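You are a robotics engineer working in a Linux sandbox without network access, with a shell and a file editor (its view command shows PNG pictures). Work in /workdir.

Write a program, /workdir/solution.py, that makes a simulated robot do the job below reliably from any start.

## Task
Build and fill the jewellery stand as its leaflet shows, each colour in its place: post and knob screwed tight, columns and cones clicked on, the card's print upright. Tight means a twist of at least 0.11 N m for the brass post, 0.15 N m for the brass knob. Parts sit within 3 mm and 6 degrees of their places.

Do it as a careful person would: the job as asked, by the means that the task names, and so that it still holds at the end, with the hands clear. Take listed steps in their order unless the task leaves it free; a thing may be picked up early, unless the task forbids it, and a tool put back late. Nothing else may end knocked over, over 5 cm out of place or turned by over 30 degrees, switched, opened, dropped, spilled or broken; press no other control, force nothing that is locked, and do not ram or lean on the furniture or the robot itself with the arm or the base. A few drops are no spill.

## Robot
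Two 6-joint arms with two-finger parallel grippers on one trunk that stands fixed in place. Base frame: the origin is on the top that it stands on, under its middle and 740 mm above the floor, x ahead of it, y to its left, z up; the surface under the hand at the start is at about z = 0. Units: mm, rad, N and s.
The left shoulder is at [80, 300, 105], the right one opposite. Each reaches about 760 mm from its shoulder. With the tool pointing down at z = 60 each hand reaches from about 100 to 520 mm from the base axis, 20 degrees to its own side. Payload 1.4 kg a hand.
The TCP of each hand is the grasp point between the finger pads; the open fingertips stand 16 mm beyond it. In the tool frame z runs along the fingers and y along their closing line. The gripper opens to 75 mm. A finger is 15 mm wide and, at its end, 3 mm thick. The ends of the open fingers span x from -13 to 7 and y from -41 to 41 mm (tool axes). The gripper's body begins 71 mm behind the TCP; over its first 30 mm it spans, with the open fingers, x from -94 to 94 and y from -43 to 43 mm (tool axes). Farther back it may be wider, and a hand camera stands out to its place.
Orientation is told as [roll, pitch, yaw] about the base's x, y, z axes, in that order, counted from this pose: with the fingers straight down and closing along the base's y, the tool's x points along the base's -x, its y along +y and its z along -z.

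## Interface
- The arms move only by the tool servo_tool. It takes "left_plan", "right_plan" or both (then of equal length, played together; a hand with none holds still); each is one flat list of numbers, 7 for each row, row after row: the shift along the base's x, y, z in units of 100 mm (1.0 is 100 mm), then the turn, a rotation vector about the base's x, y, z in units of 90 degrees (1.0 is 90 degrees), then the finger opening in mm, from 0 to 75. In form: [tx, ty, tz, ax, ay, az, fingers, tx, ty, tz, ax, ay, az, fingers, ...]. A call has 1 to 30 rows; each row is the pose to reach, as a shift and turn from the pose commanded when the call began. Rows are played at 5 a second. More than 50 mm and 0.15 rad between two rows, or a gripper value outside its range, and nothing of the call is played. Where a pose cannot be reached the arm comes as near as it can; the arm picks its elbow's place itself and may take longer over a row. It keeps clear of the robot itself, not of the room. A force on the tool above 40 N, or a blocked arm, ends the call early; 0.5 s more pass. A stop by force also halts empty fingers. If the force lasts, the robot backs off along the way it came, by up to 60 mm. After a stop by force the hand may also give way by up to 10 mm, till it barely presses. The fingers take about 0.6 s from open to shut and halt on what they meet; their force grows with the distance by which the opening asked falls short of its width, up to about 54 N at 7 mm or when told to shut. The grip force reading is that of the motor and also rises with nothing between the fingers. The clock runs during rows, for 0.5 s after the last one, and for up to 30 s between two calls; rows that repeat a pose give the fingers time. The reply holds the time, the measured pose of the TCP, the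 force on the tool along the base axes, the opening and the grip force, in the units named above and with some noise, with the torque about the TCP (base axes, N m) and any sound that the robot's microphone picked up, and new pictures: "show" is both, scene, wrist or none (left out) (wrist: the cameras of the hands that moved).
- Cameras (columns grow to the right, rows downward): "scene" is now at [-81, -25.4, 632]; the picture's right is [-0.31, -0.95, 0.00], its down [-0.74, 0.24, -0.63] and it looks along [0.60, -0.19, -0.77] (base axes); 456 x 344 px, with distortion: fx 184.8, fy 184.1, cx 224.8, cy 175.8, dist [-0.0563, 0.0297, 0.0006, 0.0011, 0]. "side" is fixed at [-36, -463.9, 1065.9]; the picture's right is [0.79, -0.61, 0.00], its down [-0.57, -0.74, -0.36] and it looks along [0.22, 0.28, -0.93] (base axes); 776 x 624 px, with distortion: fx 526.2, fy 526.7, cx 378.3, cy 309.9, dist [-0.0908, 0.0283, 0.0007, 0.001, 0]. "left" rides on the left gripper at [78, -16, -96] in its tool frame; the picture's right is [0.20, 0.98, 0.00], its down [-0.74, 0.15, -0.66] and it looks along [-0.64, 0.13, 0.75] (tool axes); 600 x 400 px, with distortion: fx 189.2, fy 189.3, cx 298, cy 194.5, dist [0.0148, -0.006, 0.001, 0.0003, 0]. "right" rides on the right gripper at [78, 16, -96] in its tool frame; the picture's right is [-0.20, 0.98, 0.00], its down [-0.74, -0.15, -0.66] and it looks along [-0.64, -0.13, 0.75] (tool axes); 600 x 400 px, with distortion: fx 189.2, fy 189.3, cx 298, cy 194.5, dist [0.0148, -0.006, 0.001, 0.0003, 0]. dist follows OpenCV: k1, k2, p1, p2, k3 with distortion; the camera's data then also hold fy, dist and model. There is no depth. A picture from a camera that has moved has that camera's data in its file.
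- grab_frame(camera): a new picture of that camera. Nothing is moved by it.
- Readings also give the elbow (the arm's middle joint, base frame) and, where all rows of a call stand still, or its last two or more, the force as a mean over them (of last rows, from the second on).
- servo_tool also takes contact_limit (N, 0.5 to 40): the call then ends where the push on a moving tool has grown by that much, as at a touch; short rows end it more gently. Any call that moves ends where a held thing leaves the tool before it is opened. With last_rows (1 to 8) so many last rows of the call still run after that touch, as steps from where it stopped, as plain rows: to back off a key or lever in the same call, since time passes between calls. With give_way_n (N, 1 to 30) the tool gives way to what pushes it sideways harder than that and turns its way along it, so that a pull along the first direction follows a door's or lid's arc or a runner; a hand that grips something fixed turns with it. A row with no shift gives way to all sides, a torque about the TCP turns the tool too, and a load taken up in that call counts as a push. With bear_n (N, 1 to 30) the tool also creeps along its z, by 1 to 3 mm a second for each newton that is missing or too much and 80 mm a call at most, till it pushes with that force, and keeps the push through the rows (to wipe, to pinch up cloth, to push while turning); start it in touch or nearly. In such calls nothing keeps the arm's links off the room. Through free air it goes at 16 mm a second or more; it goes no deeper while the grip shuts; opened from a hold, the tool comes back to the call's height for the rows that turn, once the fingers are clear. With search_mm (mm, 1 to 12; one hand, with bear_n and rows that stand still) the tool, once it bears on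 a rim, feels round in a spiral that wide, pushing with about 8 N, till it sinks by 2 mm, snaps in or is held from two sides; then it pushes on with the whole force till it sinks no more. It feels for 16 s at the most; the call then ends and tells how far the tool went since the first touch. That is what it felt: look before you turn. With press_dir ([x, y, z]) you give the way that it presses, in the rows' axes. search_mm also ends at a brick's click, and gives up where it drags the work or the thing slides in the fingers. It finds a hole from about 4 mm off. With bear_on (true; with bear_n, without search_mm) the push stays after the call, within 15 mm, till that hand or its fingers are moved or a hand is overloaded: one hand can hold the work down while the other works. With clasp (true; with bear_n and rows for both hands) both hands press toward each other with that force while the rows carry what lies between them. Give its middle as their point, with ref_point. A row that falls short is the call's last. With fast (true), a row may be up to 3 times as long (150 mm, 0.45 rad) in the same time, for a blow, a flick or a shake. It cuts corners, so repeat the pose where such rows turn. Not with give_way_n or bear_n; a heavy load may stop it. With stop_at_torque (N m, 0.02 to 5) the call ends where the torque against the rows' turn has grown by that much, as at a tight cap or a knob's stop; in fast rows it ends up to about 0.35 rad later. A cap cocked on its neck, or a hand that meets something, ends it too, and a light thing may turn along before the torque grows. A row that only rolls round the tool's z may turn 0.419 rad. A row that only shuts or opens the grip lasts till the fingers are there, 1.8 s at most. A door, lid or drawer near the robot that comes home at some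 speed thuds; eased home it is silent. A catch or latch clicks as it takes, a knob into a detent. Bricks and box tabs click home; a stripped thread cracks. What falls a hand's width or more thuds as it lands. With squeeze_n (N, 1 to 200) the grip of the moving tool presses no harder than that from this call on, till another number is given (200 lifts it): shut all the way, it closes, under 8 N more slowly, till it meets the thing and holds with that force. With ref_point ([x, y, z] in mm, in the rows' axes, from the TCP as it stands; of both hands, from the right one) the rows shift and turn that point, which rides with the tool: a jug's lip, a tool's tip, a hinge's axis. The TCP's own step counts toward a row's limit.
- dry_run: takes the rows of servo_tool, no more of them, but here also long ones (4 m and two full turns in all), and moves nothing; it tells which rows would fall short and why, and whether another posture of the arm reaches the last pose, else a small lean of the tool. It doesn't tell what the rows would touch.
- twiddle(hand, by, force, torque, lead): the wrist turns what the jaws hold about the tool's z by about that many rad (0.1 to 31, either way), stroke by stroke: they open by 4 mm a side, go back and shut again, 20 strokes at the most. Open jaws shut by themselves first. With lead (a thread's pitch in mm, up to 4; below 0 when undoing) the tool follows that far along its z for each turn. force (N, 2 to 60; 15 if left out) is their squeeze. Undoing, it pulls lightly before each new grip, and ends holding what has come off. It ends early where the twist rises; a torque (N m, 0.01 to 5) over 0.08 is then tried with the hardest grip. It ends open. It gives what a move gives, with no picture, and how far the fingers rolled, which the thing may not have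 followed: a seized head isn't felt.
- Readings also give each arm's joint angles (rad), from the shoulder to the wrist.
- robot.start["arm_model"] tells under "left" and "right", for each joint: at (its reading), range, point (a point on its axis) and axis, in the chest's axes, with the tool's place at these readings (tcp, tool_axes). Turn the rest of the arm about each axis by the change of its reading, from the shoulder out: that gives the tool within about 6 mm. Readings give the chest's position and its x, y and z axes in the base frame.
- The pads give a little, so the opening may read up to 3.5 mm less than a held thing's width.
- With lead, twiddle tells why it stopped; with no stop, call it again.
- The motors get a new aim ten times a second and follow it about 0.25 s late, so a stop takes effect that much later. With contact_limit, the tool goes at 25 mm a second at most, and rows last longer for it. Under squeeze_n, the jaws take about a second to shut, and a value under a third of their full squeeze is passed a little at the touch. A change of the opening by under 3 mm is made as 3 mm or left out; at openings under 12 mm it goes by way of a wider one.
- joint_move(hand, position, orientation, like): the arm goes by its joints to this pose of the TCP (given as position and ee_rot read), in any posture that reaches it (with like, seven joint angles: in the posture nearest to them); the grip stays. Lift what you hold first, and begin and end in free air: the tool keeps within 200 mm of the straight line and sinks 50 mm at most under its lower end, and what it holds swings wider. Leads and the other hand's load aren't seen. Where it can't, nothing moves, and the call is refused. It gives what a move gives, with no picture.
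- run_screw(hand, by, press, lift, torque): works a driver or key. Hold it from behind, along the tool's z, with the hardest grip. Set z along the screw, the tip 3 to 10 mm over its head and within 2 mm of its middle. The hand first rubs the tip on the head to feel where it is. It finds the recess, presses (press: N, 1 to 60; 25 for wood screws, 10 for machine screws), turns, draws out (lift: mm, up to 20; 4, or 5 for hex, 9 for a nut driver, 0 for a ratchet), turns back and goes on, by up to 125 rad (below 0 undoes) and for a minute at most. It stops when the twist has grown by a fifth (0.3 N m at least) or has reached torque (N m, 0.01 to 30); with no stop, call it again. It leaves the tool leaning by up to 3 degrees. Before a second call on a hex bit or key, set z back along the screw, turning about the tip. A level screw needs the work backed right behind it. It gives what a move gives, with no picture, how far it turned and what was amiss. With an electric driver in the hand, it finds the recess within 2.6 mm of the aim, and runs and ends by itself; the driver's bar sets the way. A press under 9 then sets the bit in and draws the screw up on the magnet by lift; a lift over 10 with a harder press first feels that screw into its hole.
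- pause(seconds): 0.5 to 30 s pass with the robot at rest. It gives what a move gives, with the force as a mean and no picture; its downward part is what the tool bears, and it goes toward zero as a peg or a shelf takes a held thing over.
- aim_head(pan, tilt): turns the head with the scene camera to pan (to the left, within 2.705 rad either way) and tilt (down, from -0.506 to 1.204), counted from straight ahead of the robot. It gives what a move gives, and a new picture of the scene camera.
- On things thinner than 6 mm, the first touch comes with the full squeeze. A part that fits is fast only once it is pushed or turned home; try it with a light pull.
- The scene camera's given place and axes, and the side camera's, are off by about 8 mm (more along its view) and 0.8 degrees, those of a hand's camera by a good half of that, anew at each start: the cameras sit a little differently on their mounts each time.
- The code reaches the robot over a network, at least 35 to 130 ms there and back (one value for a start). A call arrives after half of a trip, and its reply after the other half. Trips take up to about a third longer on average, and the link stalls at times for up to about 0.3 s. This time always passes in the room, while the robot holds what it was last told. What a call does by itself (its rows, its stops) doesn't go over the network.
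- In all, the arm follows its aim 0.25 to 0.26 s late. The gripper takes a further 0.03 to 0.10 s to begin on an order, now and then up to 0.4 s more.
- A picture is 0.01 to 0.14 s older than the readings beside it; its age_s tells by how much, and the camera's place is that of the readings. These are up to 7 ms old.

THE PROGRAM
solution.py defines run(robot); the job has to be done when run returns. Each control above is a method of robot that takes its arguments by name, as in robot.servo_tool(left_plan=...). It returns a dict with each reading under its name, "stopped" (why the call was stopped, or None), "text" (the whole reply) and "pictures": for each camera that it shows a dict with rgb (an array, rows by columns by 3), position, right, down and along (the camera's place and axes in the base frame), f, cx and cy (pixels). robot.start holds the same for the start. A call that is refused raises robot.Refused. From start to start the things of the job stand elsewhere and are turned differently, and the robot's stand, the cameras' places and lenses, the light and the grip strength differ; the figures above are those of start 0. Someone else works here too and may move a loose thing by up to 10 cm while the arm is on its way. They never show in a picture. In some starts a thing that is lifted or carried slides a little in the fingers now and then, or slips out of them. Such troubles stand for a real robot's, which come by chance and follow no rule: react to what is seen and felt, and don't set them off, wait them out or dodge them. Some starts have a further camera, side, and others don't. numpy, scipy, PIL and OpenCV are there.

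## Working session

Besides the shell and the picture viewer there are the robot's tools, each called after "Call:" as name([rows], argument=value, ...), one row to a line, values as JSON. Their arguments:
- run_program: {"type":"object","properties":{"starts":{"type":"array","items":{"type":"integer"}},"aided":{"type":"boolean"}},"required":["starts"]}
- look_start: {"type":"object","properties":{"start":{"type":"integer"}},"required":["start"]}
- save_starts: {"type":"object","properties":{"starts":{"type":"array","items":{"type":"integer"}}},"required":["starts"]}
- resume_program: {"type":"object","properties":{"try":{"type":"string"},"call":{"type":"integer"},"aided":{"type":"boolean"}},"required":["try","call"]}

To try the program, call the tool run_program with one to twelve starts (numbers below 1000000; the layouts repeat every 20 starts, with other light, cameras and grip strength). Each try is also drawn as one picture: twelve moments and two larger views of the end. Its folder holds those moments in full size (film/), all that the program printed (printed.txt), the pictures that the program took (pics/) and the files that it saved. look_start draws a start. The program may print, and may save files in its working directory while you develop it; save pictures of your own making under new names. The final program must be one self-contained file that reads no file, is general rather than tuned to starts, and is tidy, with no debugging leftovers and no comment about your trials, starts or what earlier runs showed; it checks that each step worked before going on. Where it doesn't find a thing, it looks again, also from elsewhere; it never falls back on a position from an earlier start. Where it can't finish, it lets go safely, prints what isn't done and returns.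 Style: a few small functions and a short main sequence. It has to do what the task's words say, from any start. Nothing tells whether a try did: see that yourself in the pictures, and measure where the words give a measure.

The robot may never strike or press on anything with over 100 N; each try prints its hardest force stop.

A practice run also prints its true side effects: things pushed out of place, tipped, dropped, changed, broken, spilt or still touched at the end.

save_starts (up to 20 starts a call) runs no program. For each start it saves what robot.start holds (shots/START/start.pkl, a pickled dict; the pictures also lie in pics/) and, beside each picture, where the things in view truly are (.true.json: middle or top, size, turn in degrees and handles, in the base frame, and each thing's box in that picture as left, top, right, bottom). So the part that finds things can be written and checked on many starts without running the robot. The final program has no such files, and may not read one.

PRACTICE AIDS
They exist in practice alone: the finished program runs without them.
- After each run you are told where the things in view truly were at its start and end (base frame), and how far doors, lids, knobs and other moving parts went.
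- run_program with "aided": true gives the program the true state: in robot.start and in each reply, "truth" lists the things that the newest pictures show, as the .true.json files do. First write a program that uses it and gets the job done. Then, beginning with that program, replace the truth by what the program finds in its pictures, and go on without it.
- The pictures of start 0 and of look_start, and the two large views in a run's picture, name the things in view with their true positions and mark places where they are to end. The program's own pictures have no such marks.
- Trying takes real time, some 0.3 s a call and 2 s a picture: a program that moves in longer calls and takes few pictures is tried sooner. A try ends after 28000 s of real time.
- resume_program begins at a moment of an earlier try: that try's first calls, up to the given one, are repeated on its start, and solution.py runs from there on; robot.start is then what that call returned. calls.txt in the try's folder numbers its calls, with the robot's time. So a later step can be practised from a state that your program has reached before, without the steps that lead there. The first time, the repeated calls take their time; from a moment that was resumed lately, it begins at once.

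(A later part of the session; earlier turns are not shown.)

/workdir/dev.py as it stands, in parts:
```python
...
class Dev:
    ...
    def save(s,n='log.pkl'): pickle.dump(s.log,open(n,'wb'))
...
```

```bash
cd /workdir && sed -n 356,460p runs/033_start64/dbg.txt | cut -c1-260; ls runs/033_start64 runs/033_start64/film; tail -40 runs/033_start64/printed.txt | cut -c1-300
```

```text
  placed knob [79] [79] [0.  0.1 0.2 0.3 0.2 0. ]
  reach 0 lack 0 [ 390.  -445.9  170. ] yaw -0.38 lean 0.15 top 192
pick column right [ 438.6 -449.1    0.6] tilt 0.01 cost 0.1 t1126
  reach 0 lack 0 [ 438.5 -449.    51.5] yaw -0.52 lean 0.20 top 113
  sight column [215] [219] [-0.9  0.3 -0.4  0.2  1.5 -1. ]
  sight column [213] [217] [-0.7 -0.7 -0.5 -1.   4.5 -0.4]
  settled [ 0.  -0.7 -0.6] [-0.3 -4.6 -2.2  0.6  0.4 -0.7]
  settled [-0.6 -1.8  1.3] [ 0.6 -0.9  0.2 -6.4  0.1  2.2]
  down [-0.6 -1.8 -1.2] t1137 F[-0.6, 0.9, 1.9] M[-0.03, 0.09, 0.02] w75.1 f0 
  shut t1139 F[1.2, 0.8, 4.1] M[-0.03, 0.1, 0.05] w48.5 f51 
  held [126] [127] [ 0.2 -0.2 -0.  -1.2  2.2  0.2]  [126] [ 0.2 -0.2 -0.1 -1.1  1.8  0.2] w 48.5
put column t1141
  reach 0 lack 0 [ 340.4 -138.9   70.2] yaw 1.05 lean 0.20 top 236
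  gauge slab True 158 179 [ 0.4  2.5  0.9  4.3 -3.3  1. ]
  held [126] [127] [ 0.  -0.2  0.1  0.6  7.6 -0.2]  [126] [-0.1 -0.2  0.2  0.4  9.5 -0.1] w 48.5
  gauge slab True 158 181 [-0.2  0.6  1.   1.4 -2.  -0.3]
  held [126] [127] [ 0.1 -0.2  0.   0.7  5.3 -0.2]  [126] [ 0.1 -0.2  0.1  0.6  6.3 -0.2] w 48.5
  settled [-0.8 -1.7 -0.6] [-0.8 -7.9 -5.9  1.2 -1.3  0.5]
    sink 18.0 18.9 [0.4, 0.6, 0.0]
    sink 15.0 17.6 [0.9, -0.4, 1.1]
    sink 12.0 14.4 [0.2, -1.1, 1.1]
    sink 9.0 11.7 [-0.7, 0.1, 1.3]
    sink 6.0 8.3 [-0.7, -0.4, 1.7]
    sink 3.0 5.2 [-0.5, 1.1, 1.8]
    sink 0.0 1.7 [0.6, 1.3, 3.7]
    sink -3.0 1.6 [1.3, 0.3, 6.5]
  peck (0, 0) at [-0.1 -0.1  1.6] depth 18.4 t1162 F[1.3, 0.3, 6.5] M[0.01, 0.07, 0.06] w48.5 f51 
  gauge slab True 185 223 [-0.2  0.8  0.6  4.5 -3.3 -0. ]
  held [120] [127] [ 0.3 -0.3 -0.   0.7  3.8 -0.2]  [120] [ 0.3 -0.3 -0.1  0.7  3.2 -0.2] w 48.5
  engaged [-0.3 -0.6  1.6]
  press 15 [-1.2  1.   0.4] t1164 F[-0.6, -0.2, 11.9] M[0.05, -0.02, -0.04] w48.5 f50 
  press 21 [-1.8  1.  -0.7] t1166 F[-0.7, -0.5, 17.4] M[0.04, 0.0, 0.0] w48.5 f51 
  press 27 [-4.6  0.7 -3.2] t1168 F[-1.2, -1.1, 21.8] M[0.24, -0.18, 0.01] w48.5 f50 heard: snap
  gauge slab True 149 170 [ 1.1  2.   1.1  3.7 -4.4  1.6]
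  placed column [215] [217] [0.2 0.1 0.7 5.7 8.7 0.1]
  reach 0 lack 1 [ 337.8 -539.3  207.6] yaw -0.67 lean 0.28 top 212
pick column right [ 416.7 -584.4    1.7] tilt 0.02 cost 2.1 t1176
  reach 0 lack 0 [ 416.5 -584.2   52.7] yaw -0.79 lean 0.30 top 117
  sight column [219] [219] [ 0.6 -0.5 -0.9 -1.5  4.9 -5.7]
  sight column [221] [221] [-1.7 -0.1 -0.8  0.5  3.1 -0.4]
  settled [ 0.5 -0.6 -0.4] [  1.2 -13.1   9.8  -6.8  -1.5  -0.5]
  settled [ 1.1  4.3 -0.7] [-4.7 -2.   5.6 -8.1 -3.  -0.5]
  down [2.3 3.8 0. ] t1189 F[-3.0, 2.1, -0.7] M[0.05, -0.07, 0.0] w75.1 f0 
  shut t1191 F[-6.5, 4.0, 0.6] M[0.04, -0.07, -0.04] w48.8 f51 
  held [117] [125] [-0.  -0.3 -0.2 11.4 -2.5 -3. ]  [117] [ 0.1 -0.3 -0.2 11.5 -4.1 -3. ] w 48.8
put column t1193
  reach 0 lack 0 [ 371.6 -337.7   68.2] yaw 1.57 lean 0.28 top 126
  gauge slab True 314 392 [-0.8 -1.  -1.3 -2.9 -1.6  1.3]
  held [78] [129] [  0.3  -0.    2.1 -10.8  -8.4   3.2]  [80] [  0.2  -0.1   2.4 -11.7 -10.4   3.6] w 48.8
  gauge slab True 315 389 [-0.  -0.5 -2.4 -3.4 -1.9  2.1]
  held [78] [128] [  0.3  -0.    1.7 -10.7  -5.8   3.2]  [78] [  0.3  -0.    1.9 -10.   -9.2   3. ] w 48.8
  settled [-6.6 -0.3 16.3] [  4.3  30.   30.  -30.  -14.5 -19.5]
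    sink 18.0 38.2 [-4.3, -1.5, 25.5]
    sink 15.0 37.7 [-3.5, -0.1, 27.4]
  peck (0, 0) at [ 0.2  8.4 37.7] depth -17.7 t1210 F[-3.5, -0.1, 27.4] M[-0.03, 0.29, 0.03] w48.8 f51 
  gauge slab True 308 389 [ 0.  -0.3 -2.8 -4.  -3.1  4.4]
  held [67] [128] [  0.1  -0.1   2.  -10.2 -10.6   3.2]  [66] [ -0.1  -0.1   2.3  -9.8 -12.4   3.1] w 48.8
  settled [-5.8  0.8 17.5] [  4.3  30.   30.  -30.  -17.9 -19.2]
    sink 18.0 38.4 [-3.5, -0.7, 26.3]
    sink 15.0 37.9 [-3.8, -1.5, 27.4]
  peck (0, 0) at [ 1.6  7.7 37.9] depth -17.9 t1221 F[-3.8, -1.5, 27.4] M[0.02, 0.24, 0.03] w48.8 f51 
  gauge slab True 305 391 [ 0.1 -0.2 -2.6 -2.9 -2.4  2.5]
  held [77] [128] [  0.4  -0.1   2.1 -10.1   0.2   3.1]  [80] [  0.3  -0.1   2.5 -10.2  -0.7   3.2] w 48.8
  settled [-5.2  0.9 17.4] [  6.3  30.   30.  -30.  -17.2 -15.3]
    sink 18.0 38.2 [-3.4, 0.1, 26.3]
    sink 15.0 37.7 [-3.2, -0.5, 27.6]
  peck (-1.5, 0) at [-0.2  6.8 37.7] depth -17.7 t1232 F[-3.2, -0.5, 27.6] M[-0.07, 0.25, 0.06] w48.8 f51 
  gauge slab True 318 390 [ 0.1 -0.4 -2.2 -2.3 -1.7  2.5]
  held [85] [129] [ 0.5 -0.   2.4 -9.6  6.3  3. ]  [82] [ 0.2 -0.1  2.7 -9.7 13.4  3.3] w 48.8
  settled [-3.8 -0.1 16.9] [  4.1  30.   30.  -30.  -30.  -17.7]
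    sink 18.0 37.7 [-3.3, -1.8, 25.6]
    sink 15.0 37.0 [-3.4, -2.1, 26.8]
  peck (1.5, 0) at [ 1.6  5.9 37. ] depth -17.0 t1243 F[-3.4, -2.1, 26.8] M[-0.14, 0.27, 0.06] w48.8 f51 
  gauge slab True 309 388 [ 0.3 -0.3 -2.  -1.9 -1.2  0.6]
  held [78] [130] [ 0.6 -0.   2.7 -7.5  9.1  2.4]  [77] [ 0.2 -0.1  3.  -8.6 17.4  3. ] w 48.8
  settled [-1.5  1.2 16.2] [  3.8  30.   30.  -30.  -16.8 -16.8]
  STOP t1251 F[-0.2, 0.0, 2.2] M[-0.06, -0.03, 0.01] w48.8 f51 heard: snap stops so far: 1, the hardest at 40 N stopped in row 2 (right hand): the force on the tool passed its limit at 40 N (the readings are from after the stop); the commanded pose is now the 
TROUBLE Trouble('stopped in row 2 (right hand): the force on the tool passed its limit at 40 N (the readings are from after the stop); the commanded pose is now the measured one') t1251
  reach 0 lack 0 [ 232.3 -276.1  199.7] yaw 0.22 lean 0.30 top 204
  gauge slab False 24 793 [-0.9 -1.  -1.6 -2.5  3.5 -0.5]
  reach 0 lack 0 [ 200.5 -518.8  215. ] yaw -1.00 lean 0.50 top 221
TROUBLE Trouble('the base is not in sight') t1260
  reach 0 lack 0 [ 232.3 -276.1  199.7] yaw 0.22 lean 0.30 top 204
  gauge slab False 41 799 [ 1.   1.9  1.3  0.9 -3.4  7.7]
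  reach 0 lack 0 [ 200.5 -518.8  215. ] yaw -1.00 lean 0.50 top 221
TROUBLE Trouble('the base is not in sight') t1286
  reach 0 lack 0 [ 232.3 -276.1  199.7] yaw 0.22 lean 0.30 top 204
  gauge slab False 43 819 [  6.   -0.4   3.1   0.6 -11.6  -2.8]
  reach 0 lack 0 [ 200.5 -518.8  215. ] yaw -1.00 lean 0.50 top 221
TROUBLE Trouble('the base is not in sight') t1312
  reach 0 lack 0 [ 232.3 -276.1  199.7] yaw 0.22 lean 0.30 top 204
  gauge slab False 21 839 [-0.7  3.7  1.4  4.6 -1.5  5.3]
  reach 0 lack 0 [ 200.5 -518.8  215. ] yaw -1.00 lean 0.50 top 221
TROUBLE Trouble('the base is not in sight') t1338
  reach 0 lack 0 [ 232.3 -276.1  199.7] yaw 0.22 lean 0.30 top 204
  gauge slab False 24 840 [-1.2  4.8  0.7  6.5  1.1 -1. ]
  reach 0 lack 0 [ 200.5 -518.8  215. ] yaw -1.00 lean 0.50 top 221
TROUBLE Trouble('the base is not in sight') t1364
  reach 0 lack 0 [ 232.3 -276.1  199.7] yaw 0.22 lean 0.30 top 204
  STOP t1385 F[0.3, -0.6, 0.3] M[-0.01, 0.0, -0.01] w0.0 f40 stops so far: 1, the hardest at 40 N stopped in row 6 (right hand): the held thing left the tool; the commanded pose is now the measured one
TROUBLE Trouble('stopped in row 6 (right hand): the held thing left the tool; the commanded pose is now the measured one') t1386
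DROPPED column [ 249.3 -389.   230. ]
  reach 0 lack 0 [ 200.5 -518.8  215. ] yaw -1.00 lean 0.50 top 221
END 14 t1392 cpu 524
runs/033_start64:
calls.txt
dbg.txt
film
film.png
moves.pkl
pics
printed.txt
solution.py
views.pkl

runs/033_start64/film:
00_0s.png
01_73s.png
02_109s.png
03_239s.png
04_439s.png
05_636s.png
06_983s.png
07_1261s.png
08_1293s.png
09_1325s.png
10_1351s.png
11_1392s.png
Stopped: stopped in row 6 (right hand): the held thing left the tool; the commanded pose is now the measured one. Not done: column, red bangle, blue bangle, yellow bangle, white bangle, green bangle, purple bangle, cone, cone, cone, gold ring, pink ring, teal ring, card.
```

```bash
cd /workdir && cat src/d_arm.py
```

```text
# ---------------------------------------------------------------- the arms

JOINT_RANGE = np.array([(-2.5, 2.5), (-1.536, 2.06), (0.035, 3.054), (-1.536, 1.536), (-1.536, 1.536), (-2.06, 2.06)])
STIFFNESS = vec(80, 80, 80, 10, 10, 10) * 1000    # of the joints, in N mm a rad
TOUCH, YIELD = 3.5, 1.0    # N that tell a touch from the joints' friction, and mm by which the readings go on at it
UPPER_ARM, FOREARM, FOREARM_ANGLE = 264.0, np.hypot(60, 245), np.arctan2(60, 245)
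WRIST, TCP = 74.0, vec(44, 0, 166.2)
FEET = {"left": vec(60, 300, 0), "right": vec(60, -300, 0)}
# An arm's errors: offset and play of each joint, sag of three joints, shift and turn of the tool.
ARM_ERRORS = np.r_[[0] * 6, -0.0027, 0, 0, -0.001, -0.0015, -0.003, [0] * 9]
ARM_DOUBT = np.r_[[0.025] * 6, 0.001, 0.0015, 0.0015, 0.002, 0.002, 0.004, 0.006, 0.006, 0.015, [1.5] * 3, [0.005] * 3]


def forward(q):
    """Pose of the TCP from the arm's foot, for one set of joint angles or an array of them."""
    q1, q2, q3, q4, q5, q6 = np.moveaxis(q, -1, 0)
    links = [(UPPER_ARM, q2), (FOREARM, q2 + q3 - FOREARM_ANGLE), (WRIST, q2 + q3 + q4)]
    out, up = 20 + sum(n * np.sin(a) for n, a in links), 105 + sum(n * np.cos(a) for n, a in links)
    R = about(2, q1) @ about(1, q2 + q3 + q4) @ about(0, q5) @ about(2, q6)
    return np.stack([out * np.cos(q1), out * np.sin(q1), up], -1) + R @ TCP, R


def backward(position, R):
    """Joint angles for a pose from the arm's foot, or for an array of poses; nan where it is too far."""
    x, y, z = np.moveaxis(position - R @ TCP, -1, 0)
    q1 = np.arctan2(y, x)
    M = about(2, -q1) @ R
    pitch = np.arctan2(M[..., 0, 2], M[..., 2, 2]) % (2 * np.pi)
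    out, up = np.hypot(x, y) - 20 - WRIST * np.sin(pitch), z - 105 - WRIST * np.cos(pitch)
    cosine = (out ** 2 + up ** 2 - UPPER_ARM ** 2 - FOREARM ** 2) / (2 * UPPER_ARM * FOREARM)
    bend = np.arccos(np.where(np.abs(cosine) < 1, cosine, np.nan))
    q2 = np.arctan2(out, up) - np.arctan2(FOREARM * np.sin(bend), UPPER_ARM + FOREARM * np.cos(bend))
    q3 = bend + FOREARM_ANGLE
    q5, q6 = -np.arcsin(np.clip(M[..., 1, 2], -1, 1)), np.arctan2(M[..., 1, 0], M[..., 1, 1])
    return np.stack([q1, q2, q3, pitch - q2 - q3, q5, q6], -1)


def leeway(q):
    """How far joint angles are from the nearest limit or a stretched elbow; below 0 where out of reach."""
    room = np.minimum(q - JOINT_RANGE[:, 0], JOINT_RANGE[:, 1] - q).min(-1)
    return np.nan_to_num(np.minimum(room, (q[..., 2] - FOREARM_ANGLE - 0.3) / 3), nan=-1)


def friction(q):
    """How far each joint stays behind its aim."""
    return vec(6.3, 7 + 0.03 * np.hypot(*forward(q)[0][:2]), 13.5, 11.5, 9.3, 10) / 1000


def joint_errors(q, sense, errors):
    """What is to be added to the readings q; sense tells which way each joint last moved."""
    elbow, forearm, hand = (np.sin(q[..., 1:n].sum(-1)) for n in (2, 3, 4))
    zero = 0 * elbow
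    sag = np.stack([zero, errors[12] * (elbow + forearm - 1), errors[13] * (forearm - 1), errors[14] * hand, zero, zero], -1)
    return errors[:6] + errors[6:12] * sense + sag


def spaced(aims, pace, count=None):
    """Aims along the way through these, at most pace mm and a small turn apart; or so many of them."""
    fine = np.vstack([aims[0]] + [np.linspace(a, b, 25)[1:] for a, b in zip(aims, aims[1:])])
    positions, axes = forward(fine)
    turns = np.linalg.norm(np.diff(axes, axis=0), axis=(1, 2)) / np.sqrt(2)
    length = np.cumsum(np.maximum(np.linalg.norm(np.diff(positions, axis=0), axis=1) / pace, turns / 0.125) + 1e-9)
    marks = np.linspace(0, length[-1], 1 + (count or 1 + int(length[-1])))[1:]
    return list(np.array([np.interp(marks, np.r_[0, length], joint) for joint in fine.T]).T)


class Arm:
    """One arm: where it truly is, and moves that allow for its errors and its friction."""

    def __init__(self, robot, side):
        self.robot, self.side, self.foot = robot, side, FEET[side]
        self.errors, self.opening, self.clicks = ARM_ERRORS, 75, 0
        self.held = self.gripped = None    # the thing in the tool frame: as last seen, and as it was taken
        self.origin = None    # the pose from which that was taken
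        self.stance, self.shunned = None, []    # the pose at which it works, and those that have led to trouble
        self.note(robot.start)
        self.aim, self.bias = self.q.copy(), np.zeros(6)
        self.mount = compose(inverse(self.read_pose), View(robot.start["pictures"][side]).pose)

    def note(self, reply):
        roll, pitch, yaw = reply[self.side + "_ee_rot"]
        R = about(2, yaw) @ about(1, pitch) @ about(0, roll) @ about(1, np.pi)
        self.read_pose = (np.array(reply[self.side + "_position"], float), R)
        self.q = backward(self.read_pose[0] - self.foot, R)
        self.width, self.reply = reply[self.side + "_grip_width"], reply
        self.clicks += "snap" in reply["text"]
        return reply

    @property
    def sense(self):
        return np.clip((self.aim - self.bias - self.q) / 0.008, -1, 1)

    def pose_at(self, q, sense=0.0, errors=None):
        """The tool's true pose at these readings."""
        errors = self.errors if errors is None else errors
        position, R = forward(q + joint_errors(q, sense, errors))
        return self.foot + position + R @ errors[15:18], R @ rot(errors[18:])

    @property
    def pose(self):
        return self.pose_at(self.q, self.sense)

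    @property
    def angles(self):
        """The readings without the joints' play."""
        return self.q + self.errors[6:12] * self.sense

    def joints_for(self, pose):
        """The angles at which the tool truly has this pose, or these poses."""
        R = pose[1] @ rot(self.errors[18:]).T
        q = backward(pose[0] - self.foot - R @ self.errors[15:18], R)
        return q - joint_errors(q, 0, self.errors)

    def plan(self, aims):
        steps = [difference(forward(aim), forward(self.aim)) for aim in aims]
        rows = [np.r_[step[:3] / 100, step[3:] / (np.pi / 2), self.opening] for step in steps]
        return {self.side + "_plan": np.concatenate(rows).tolist()}

    def can_go(self, corners, beyond):
        """Whether the robot finds this way, and then these readings, within reach and clear of itself."""
        aims = spaced([self.aim] + corners, 40, 30 - len(beyond)) + list(beyond)
        return not np.isnan(aims).any() and "short" not in self.robot.dry_run(**self.plan(aims))["text"]

    def send(self, aims, pace=40.0, rest=1, **options):
        """Plays these aims of the joints as rows, at pace mm a row at most."""
        rows = spaced([self.aim] + aims, pace) + [aims[-1]] * rest
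        while rows:
            now, rows = rows[:30], rows[30:]
            wanted = {key: value for key, value in options.items() if key != "show" or not rows}
            reply = self.note(self.robot.servo_tool(**self.plan(now), **wanted))
            self.aim = now[-1]
            if reply["stopped"] or "out of reach" in reply["text"]:
                say("  STOP", brief(reply, self.side)) #D
                self.forget_aim()
                if "torque" in str(reply["stopped"]):
                    break
                if reply["stopped"] or len(rows) > rest or np.abs(aims[-1] - self.q).max() > 0.08:
                    raise Trouble(reply["stopped"] or "the arm fell short")
                break
        return reply

    def forget_aim(self):
        """After the robot has changed the aim by itself, puts the aim where the arm is."""
        position, orientation, like = (self.reply[self.side + key] for key in ("_position", "_ee_rot", "_joint angles"))
        self.aim = self.q
        with contextlib.suppress(self.robot.Refused):
            self.note(self.robot.joint_move(hand=self.side, position=position, orientation=orientation, like=like))

    def follow(self, path, touch=False, **options):
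        """Goes through these readings, each joint's aim ahead by its friction; in free air it learns what is left."""
        aims, at, way = [self.aim], self.angles, np.zeros(6)
        start = np.array([self.aim, self.q]) #D
        for q in path:
            moves = np.abs(q - at) > 0.002
            way, at = np.where(moves, np.sign(q - at), way), np.where(moves, q, at)
            aims.append(np.where(moves, q + self.bias + way * (friction(q) - self.errors[6:12]), aims[-1]))
        reply = self.send(aims[1:], **options)
        pickle.dump((self.side, touch, self.aim is aims[-1], start, np.array(path[-2:]), way, at, aims[-1], self.q, self.angles, self.bias, options.get("pace", 40), self.held.name if self.held else ""), open("moves.pkl", "ab")) #D
        if not touch and self.aim is aims[-1]:
            self.bias = np.clip(self.bias + 0.6 * np.abs(way) * (at - self.angles), -0.03, 0.03)
        return reply

    def line(self, pose, step=8.0):
        """Readings along the straight way to a pose."""
        change = difference(pose, self.pose)
        count = 1 + int(max(np.linalg.norm(change[:3]) / step, np.linalg.norm(change[3:]) / 0.08))
        poses = [nudged(self.pose, change * k / count) for k in range(1, count + 1)]
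        path = self.joints_for(stacked(poses))
        if leeway(path).min() < -0.02:
            raise Trouble("a pose is out of reach")
        return path

    def slide(self, pose, **options):
        return self.follow(self.line(pose), **options)

    def miss(self, pose, point=(0, 0, 0)):
        """How far a point of the tool is from where it would be at this pose."""
        return apply(self.pose, point) - apply(pose, point)

    def settle(self, pose, point=(0, 0, 0), within=0.9):
        """Corrects the tool's place till a point of it is where it would be at this pose."""
        for _ in range(5):
            if np.linalg.norm(self.miss(pose, point) * [1, 1, 0.5]) < within:
                break
            self.slide(pose)
        say("  settled", self.miss(pose, point), self.bias * 1000) #D

    def trim(self, pose, point):
        """Takes out what is left of a sideways miss with the wrist, whose steps are finer than the arm's."""
        wrist = np.eye(6)[3:5]
        for _ in range(8):
            miss = self.miss(pose, point)[:2]
            say("    trim", miss) #D
            if np.hypot(*miss) < 0.55:
                break
            levers = slopes(lambda turn: apply(self.pose_at(self.q + turn @ wrist), point)[:2], 2)
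            self.follow([self.angles - np.linalg.solve(levers, miss) @ wrist])

    def sink(self, pose, heights, point=(0, 0, 0), give=4.0):
        """Lowers a point of the tool through these heights above a pose, till it is held up by more than give mm.

        Returns the height at which it touches.
        """
        reached = np.inf
        for height in heights:
            self.slide(lifted(pose, height), pace=5, touch=True)
            before, reached = reached, self.miss(pose, point)[2]
            say("    sink %.1f %.1f" % (height, reached), self.reply[self.side + "_force"]) #D
            if reached > max(before - 1, height + give) and self.reply[self.side + "_force"][2] > TOUCH:
                break
        return reached + YIELD

    def straining(self, q, point=(0, 0, 0), force=0.0, torque=0.0):
        """The aim that, at these readings, presses a point of the tool down (N) and twists it clockwise (N m)."""
        def work(change):
            moved = forward(q + change)
            return -force * apply(moved, point)[2] - 1000 * torque * difference(moved, forward(q))[5]

        return q + self.bias + slopes(work, 6) / STIFFNESS

    def exert(self, q, **load):
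        return self.send([self.straining(q, **load)], pace=6, rest=3)

    def relax(self, **options):
        return self.send([self.q + self.bias], **options)

    def grip(self, opening, **options):
        self.opening = opening
        return self.send([self.aim], rest=3, **options)

    def balls(self, opening=None):
        """Balls (x, y, z, radius) that stand for the hand and what it holds, in the tool frame."""
        balls = [(x, y, -81, 10) for x in np.linspace(-84, -3, 5) for y in (-33, 0, 33)]
        balls += [(x, y, -97, 20) for x in (-74, -44, -13) for y in (-23, 23)]
        balls += [(-44, 0, z, 38) for z in (-125, -165, -205)] + [(30, 0, -108, 16), (78, self.mount[0][1], -103, 25)]
        for z, count in ((14, 2), (5, 3), (-6, 4), (-18, 5), (-31, 5), (-44, 6), (-57, 6)):
            r = np.interp(-z, (-16, 15, 52), (2.5, 6.5, 22)) / 2
            y = (self.opening if opening is None else opening) / 2 + r
            balls += [(x, s * y, z, r) for x in np.linspace(7 - r, 1.1 * z - 25.6 + r, count) for s in (1, -1)]
        return np.array(balls, float)

    def view(self):
        """The hand camera's picture in the last reply, or a new one."""
        pictures = self.reply["pictures"] or self.robot.grab_frame(camera=self.side)["pictures"]
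        view = View(pictures[self.side], compose(self.pose, self.mount))
        view.hide_hand(self.mount, self.width, 4)
        view.arm, view.q, view.sense = self, self.q, self.sense
        return view

    def camera_at(self, view, errors=None):
        return compose(self.pose_at(view.q, view.sense, errors), self.mount)

    def fit_mount(self, views):
        """Finds where the camera sits on the hand from how the open fingers show in these views."""
        jaws, doubt = [Thing("jaws", Jaws(self.width), "dark")], spread(3, 3, 3, 0.005, 0.005, 0.005)
        bare = [View(view.picture, self.mount) for view in views]
        start = np.median([seek(view, jaws, ORIGIN, doubt, (3, 2, 1.5)) for view in bare], 0)
        fits = [Fit(view, jaws, ORIGIN, doubt, reaches=(3, 2, 2), start=start) for view in bare]
        change = np.average([fit.change for fit in fits], 0, [fit.share ** 4 + 1e-9 for fit in fits])
        self.mount = compose(inverse(nudged(ORIGIN, change)), self.mount)
        for view in views:
            view.hide_hand(self.mount, self.width, 4)


class Gauge:
    """A Kalman filter over the base's place and the errors of both arms, fed with the hand cameras' pictures."""

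    def __init__(self, arms):
        self.arms, self.base = arms, None
        self.doubt = spread(0, 0, 0, *ARM_DOUBT, *ARM_DOUBT)

    def guess_base(self, pose):
        self.base, self.doubt[:3], self.doubt[:, :3] = pose, 0, 0
        self.doubt[:3, :3] = spread(15, 15, 0.03)

    def changed(self, change):
        base = nudged(self.base, vec(change[0], change[1], 0, 0, 0, change[2]))
        return base, {arm: arm.errors + part for arm, part in zip(self.arms, np.split(change[3:], 2))}

    def measure(self, view, pieces, others=(), landmark=None):
        """Fits the base in a view, or else pieces that stand about at the pose landmark, and learns from it.

        Returns their pose as this view shows it, or None.
        """
        arm, pose = view.arm, landmark or self.base
        camera = view.pose = arm.camera_at(view)

        def apparent(change):
            base, errors = self.changed(change[6:])
            true = nudged(arm.camera_at(view, errors[arm]), change[:6])
            return difference(compose(compose(camera, inverse(true)), landmark or base), pose)

        self.doubt[:3, :3] += spread(0.3, 0.3, 0.0015)
        shake, H = np.split(slopes(apparent, 6 + len(self.doubt)), [6], axis=1)
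        doubt = H @ self.doubt @ H.T + shake @ spread(0.7, 0.7, 0.7, 0.003, 0.003, 0.003) @ shake.T
        if landmark:
            doubt += spread(3, 3, 3, 0.05, 0.05, 0.05)
        fit = Fit(view, pieces, pose, doubt, others) if np.trace(doubt[:3, :3]) < 5 ** 2 else None
        if not fit or fit.share < 0.6:
            other = Fit(view, pieces, pose, doubt, others, start=seek(view, pieces, pose, doubt))
            fit = fit if fit and other.matched.sum() < 1.1 * fit.matched.sum() else other
        say("  gauge", pieces[0].name, self.convincing(fit, doubt), fit.matched.sum(), fit.open.sum(), fit.change * SC) #D
        if not self.convincing(fit, doubt):
            keep("gauge", view, pieces=pieces, pose=pose, doubt=doubt, others=others) #D
            return None
        gain = self.doubt @ H.T @ np.linalg.inv(doubt)
        self.doubt = self.doubt - gain @ (doubt - fit.doubt) @ gain.T
        self.base, errors = self.changed(gain @ fit.change)
        for each in self.arms:
            each.errors = errors[each]
        view.pose = arm.camera_at(view)
        return compose(compose(view.pose, inverse(camera)), fit.pose)

    @staticmethod
    def convincing(fit, doubt):
        """Whether enough of the first piece and of the others match; an unlikely change has to match better."""
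        if fit.matched[0] < 18 or (len(fit.matched) > 1 and fit.matched[1:].sum() < 25):
            return False
        surprise = fit.change @ np.linalg.solve(doubt, fit.change)
        return surprise < 60 and fit.share > (0.3 if surprise < 20 and np.trace(doubt[:3, :3]) < 5 ** 2 else 0.45)
```

View /workdir/runs/033_start64/film.png

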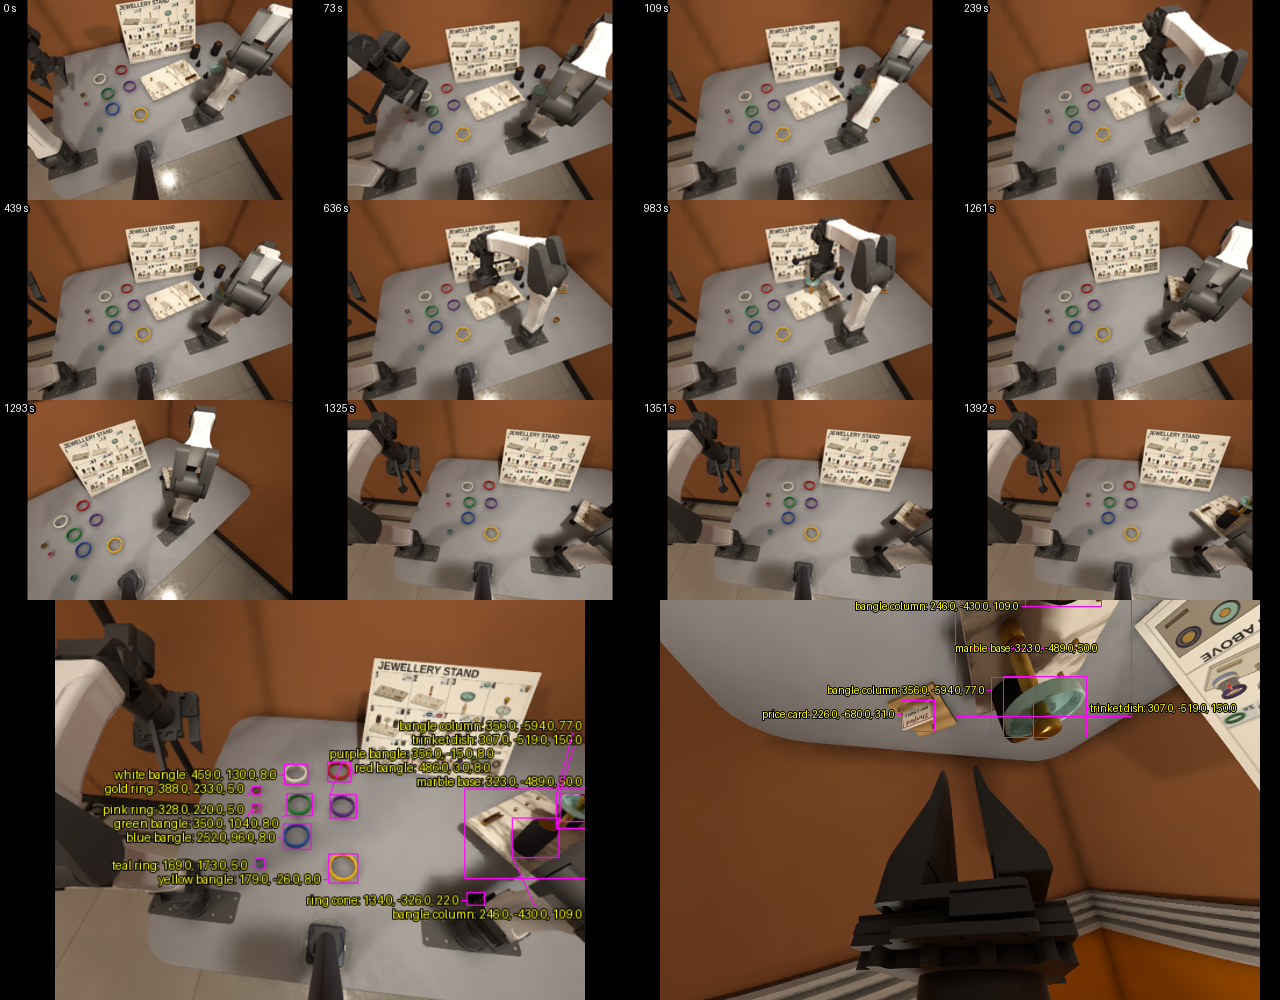

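```bash
cd /workdir && ls runs/033_start64/pics | tail -30; grep -n " 11[89][0-9]\.\| 12[0-6][0-9]\." runs/033_start64/calls.txt | head -80 | cut -c1-160
```

```text
530_scene.json
530_scene.png
531_scene.json
531_scene.png
535_right.json
535_right.png
538_scene.json
538_scene.png
539_scene.json
539_scene.png
540_scene.json
540_scene.png
544_right.json
544_right.png
547_scene.json
547_scene.png
548_scene.json
548_scene.png
549_scene.json
549_scene.png
553_right.json
553_right.png
556_scene.json
556_scene.png
557_scene.json
557_scene.png
558_scene.json
558_scene.png
562_right.json
562_right.png
418:418 1180.7 s servo_tool
419:419 1184.1 s servo_tool
420:420 1185.2 s servo_tool
421:421 1186.1 s servo_tool
422:422 1187.1 s servo_tool
423:423 1188.1 s servo_tool
424:424 1189.1 s servo_tool
425:425 1190.6 s servo_tool
426:426 1193.2 s servo_tool
427:427 1193.4 s dry_run
428:428 1198.3 s servo_tool
429:429 1200.0 s servo_tool
430:430 1201.2 s servo_tool
431:431 1202.4 s servo_tool
432:432 1203.3 s servo_tool
433:433 1204.3 s servo_tool
434:434 1205.3 s servo_tool
435:435 1207.3 s servo_tool
436:436 1209.5 s servo_tool
437:437 1211.0 s servo_tool
438:438 1212.3 s servo_tool
439:439 1213.2 s servo_tool
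440:440 1214.2 s servo_tool
441:441 1215.2 s servo_tool
442:442 1216.2 s servo_tool
443:443 1218.4 s servo_tool
444:444 1220.8 s servo_tool
445:445 1222.4 s servo_tool
446:446 1223.7 s servo_tool
447:447 1224.6 s servo_tool
448:448 1225.6 s servo_tool
449:449 1226.6 s servo_tool
450:450 1227.6 s servo_tool
451:451 1229.8 s servo_tool
452:452 1232.0 s servo_tool
453:453 1233.7 s servo_tool
454:454 1235.0 s servo_tool
455:455 1235.9 s servo_tool
456:456 1236.9 s servo_tool
457:457 1237.9 s servo_tool
458:458 1238.9 s servo_tool
459:459 1240.9 s servo_tool
460:460 1243.1 s servo_tool
461:461 1244.7 s servo_tool
462:462 1245.9 s servo_tool
463:463 1246.8 s servo_tool
464:464 1247.8 s servo_tool
465:465 1248.8 s servo_tool
466:466 1249.9 s servo_tool
467:467 1250.7 s servo_tool
468:468 1251.4 s joint_move
469:469 1252.4 s servo_tool
470:470 1253.6 s servo_tool
471:471 1253.7 s dry_run
472:472 1256.9 s servo_tool
473:473 1257.3 s dry_run
474:474 1260.3 s servo_tool
475:475 1261.4 s aim_head
476:476 1266.3 s aim_head
```

```bash
cd /workdir && ls runs/033_start64/pics | grep -E "^(41[5-9]|42|43|44|46)" | grep png; python3 - <<'E'
from PIL import Image
import glob
fs=[f for f in sorted(glob.glob('runs/033_start64/pics/*_right.png')) if 426<=int(f.split('/')[-1][:3])<=462]
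print(fs)
fs=[fs[0],fs[1],fs[2],fs[-1]]
im=Image.new('RGB',(1200,800))
for i,f in enumerate(fs): im.paste(Image.open(f),(600*(i%2),400*(i//2)))
im.save('v/m.png')
E
```

```text
419_right.png
421_right.png
423_right.png
424_right.png
432_right.png
434_right.png
435_right.png
460_right.png
461_right.png
['runs/033_start64/pics/432_right.png', 'runs/033_start64/pics/434_right.png', 'runs/033_start64/pics/435_right.png', 'runs/033_start64/pics/450_right.png', 'runs/033_start64/pics/456_right.png', 'runs/033_start64/pics/458_right.png', 'runs/033_start64/pics/460_right.png', 'runs/033_start64/pics/461_right.png']
```

View /workdir/v/m.png

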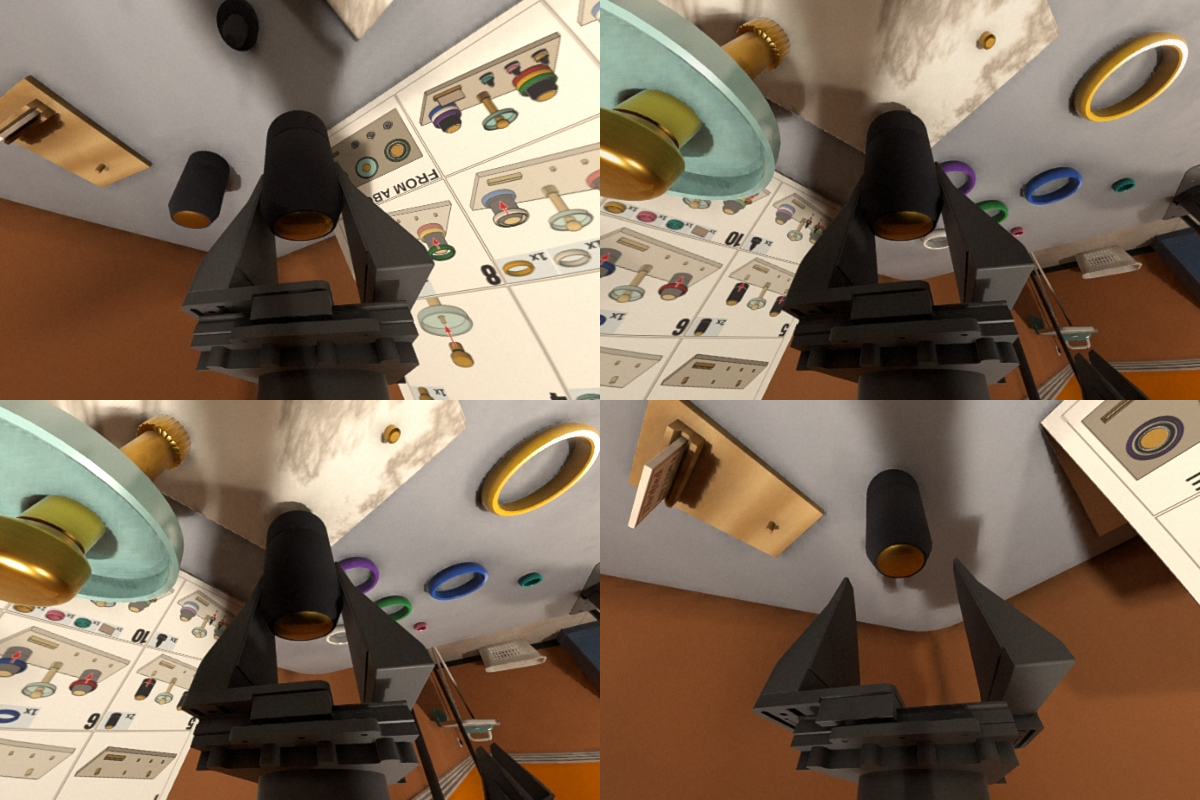

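```bash
cd /workdir && python3 - <<'E'
from PIL import Image
import glob
fs=[f for f in sorted(glob.glob('runs/033_start64/pics/*_right.png')) if 462<=int(f.split('/')[-1][:3])<=530]
print(fs)
fs=[fs[1],fs[2],fs[3],fs[-3]]
im=Image.new('RGB',(1200,800))
for i,f in enumerate(fs): im.paste(Image.open(f),(600*(i%2),400*(i//2)))
im.save('v/m.png')
E
```

```text
['runs/033_start64/pics/470_right.png', 'runs/033_start64/pics/472_right.png', 'runs/033_start64/pics/473_right.png', 'runs/033_start64/pics/481_right.png', 'runs/033_start64/pics/489_right.png', 'runs/033_start64/pics/498_right.png', 'runs/033_start64/pics/506_right.png', 'runs/033_start64/pics/517_right.png', 'runs/033_start64/pics/526_right.png']
```

View /workdir/v/m.png

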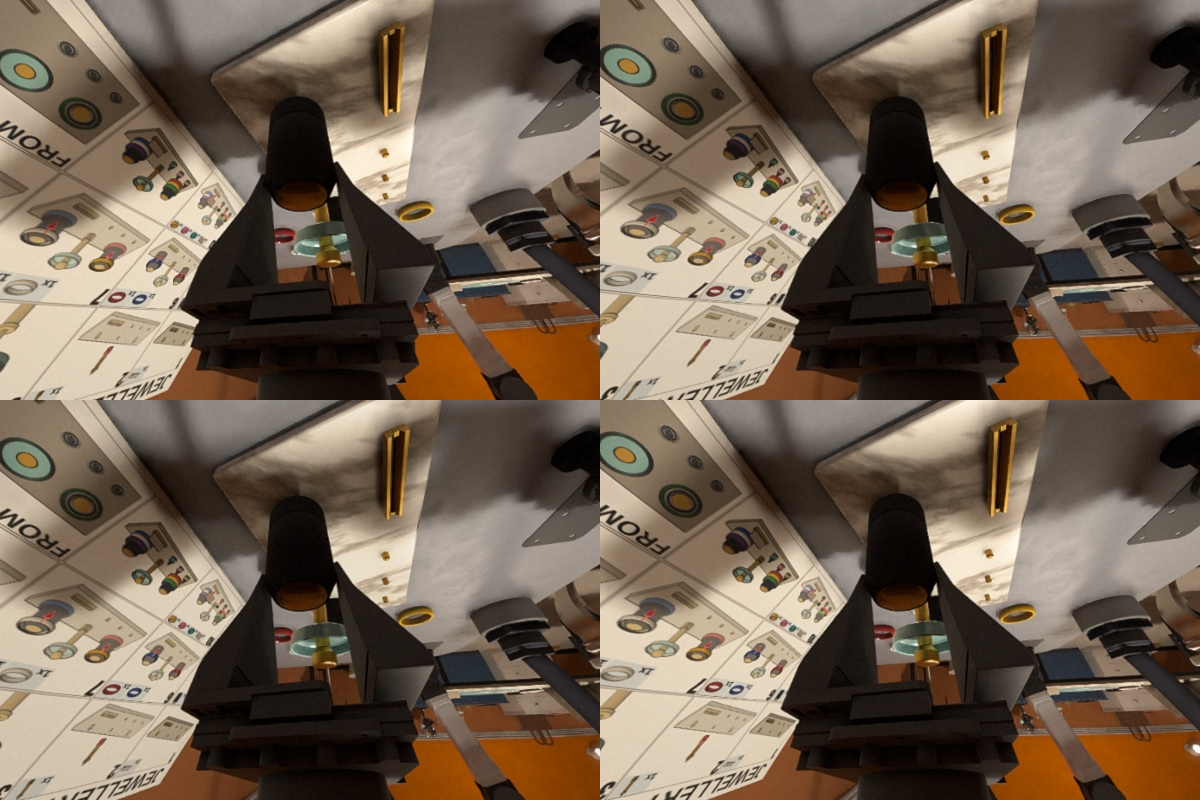

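```bash
cd /workdir && grep -H "SLID" runs/0{2[0-9],3[0-9]}_start*/dbg.txt | sed 's/runs\///; s/\/dbg.txt//' | cut -c1-200 | head -70; grep -H "SLID" runs/0{2[0-9],3[0-9]}_start*/dbg.txt | wc -l
```

```text
020_start24:  held [78] [127] [ 0.6 -0.2  0.9  0.9 22.  -0.4] SLID [158] [ 5.1 -0.2 20.2  0.6 15.6 -0.3] w 48.1
020_start30:  held [140] [228] [ -0.2  -0.1   7.  -15.2  -0.8   1.7] SLID [197] [  1.9  -1.1   5.9 -43.3 -26.7   3.4] w 67.2
020_start35:  held [65] [97] [ -1.1  -0.6  -0.1   5.3 -33.3  -0.1] SLID [75] [-2.9 -1.   5.5 -3.7 45.7  2.4] w 67.8
024_start23:  held [71] [125] [ -0.7  -0.2  -1.  -17.3   2.8  18.2] SLID [176] [ 14.3   0.4  12.1 -16.  -33.9  15.7] w 48.2
024_start30:  held [77] [145] [-0.8  0.7  2.7 44.3  6.3 -9.3] SLID [103] [  2.   -0.3   1.5  20.3 -14.1  -3.4] w 70.3
024_start32:  held [0] [5] [0. 0. 0. 0. 0. 0.] SLID [92] [ 2.1  0.   1.7 -7.7 77.6  9.4] w 68.2
026_start110:  held [53] [93] [-0.1 -0.5  0.2  0.4 21.   0.3] SLID [68] [-1.7 -0.6  2.  -6.7 -3.5  1.7] w 68.2
026_start114:  held [64] [129] [ 0.5 -0.1  1.4  6.9 15.6 -2.9] SLID [152] [ 8.3 -0.4 20.6  7.7 -9.3 -2.8] w 48.3
026_start118:  held [25] [49] [ 0.4 -0.2  0.6  0.2  5.   0.2] SLID [34] [-1.5 -0.3  3.2 -0.6 75.7  0.7] w 22.4
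027_start122:  held [59] [129] [-0.5  0.8  3.3 10.9 43.4 -3.4] SLID [99] [ -2.3  -0.3   7.9  26.7 -17.   -4.7] w 70.2
027_start122:  held [8] [193] [-0.8  0.3 -0.1 -1.2 -0.2  0.1] SLID [254] [ 6.5  0.6 22.5 -3.9 -9.3  0.5] w 68.3
027_start127:  held [31] [43] [  0.7   0.   -0.7  -0.  -25.6  -0. ] SLID [44] [  1.1  -0.2  -0.3   0.1 -52.2   0.1] w 21.8
029_start40:  held [26] [45] [ -2.    0.2  -0.3   1.3 -17.1   4.3] SLID [35] [  -2.2   -0.1   -1.2   -5.  -135.7   -8.9] w 2.1
029_start41:  held [31] [50] [ 1.1 -0.   0.2  0.3  9.6  3.3] SLID [43] [ -6.1   0.1  -0.9  -0.4 -24.5   2.1] w 2.0
029_start53:  held [17] [34] [-0.1 -0.2 -0.3  5.5  1.2 -2.8] SLID [30] [  0.4  -0.2  -1.5  -1.8 171.4 -17. ] w 2.1
029_start53:  held [23] [55] [ 0.1  0.2  0.2 -2.  -8.9 11.1] SLID [43] [  -7.2    0.2   -0.5   -6.2 -147.2    6.5] w 2.1
029_start57:  held [25] [48] [-1.3  0.2 -0.1  1.6 -4.2  0.9] SLID [40] [ -6.1   0.1  -0.6  -1.3 -32.3  -2.1] w 2.0
031_start146:  held [66] [138] [  3.6  -0.4   0.2  -2.1 -36.5   1.2] SLID [176] [ 15.4  -0.4  23.1   1.7 -94.6  -0.6] w 47.9
031_start151:  held [15] [83] [-2.9  0.3  0.8  1.9  3.  -1. ] SLID [51] [ -7.   -0.7   3.4   4.9 -20.8   0.6] w 67.2
031_start153:  held [13] [53] [ 1.7 -0.3  0.9  4.4 13.3 -1.1] SLID [50] [ 3.  -0.4  4.5 -0.7 18.7 -0.1] w 24.2
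031_start156:  held [11] [21] [-0.1 -0.   0.  -0.2  0.5  0.3] SLID [50] [ -9.1   0.6  12.8  -6.3 424.2   3.2] w 22.3
031_start159:  held [67] [101] [  1.6  -0.4   0.7 -16.7 -43.    2.7] SLID [88] [   4.1    0.    -6.6   -1.5 -141.3    0.1] w 67.9
032_start155:  held [31] [48] [  1.5  -0.3   0.3   3.7 -17.1  -0.3] SLID [41] [  1.8  -0.8   0.7   0.3 -53.6   1.2] w 21.9
032_start157:  held [62] [133] [ 1.  -0.3  1.5 -9.7  5.2  1.9] SLID [150] [  3.5  -0.3  14.   -8.9 -10.2   1.5] w 48.8
033_start66:  held [103] [140] [  4.5  -0.3   4.4   0.3 -13.7   0.2] SLID [141] [  4.9  -0.5   6.1  -1.2 -39.4   1. ] w 48.2
033_start66:  held [37] [51] [ -0.3   0.   -0.2  -2.7 -25.9   0.5] SLID [46] [ -0.3   0.    0.1  -6.9 -57.1   1.1] w 22.6
033_start68:  held [43] [136] [  0.7   0.6   0.7  -7.4 -34.2   0.5] SLID [102] [ -1.6  -0.8   9.8  27.8 -67.7  -2.5] w 70.6
27
```

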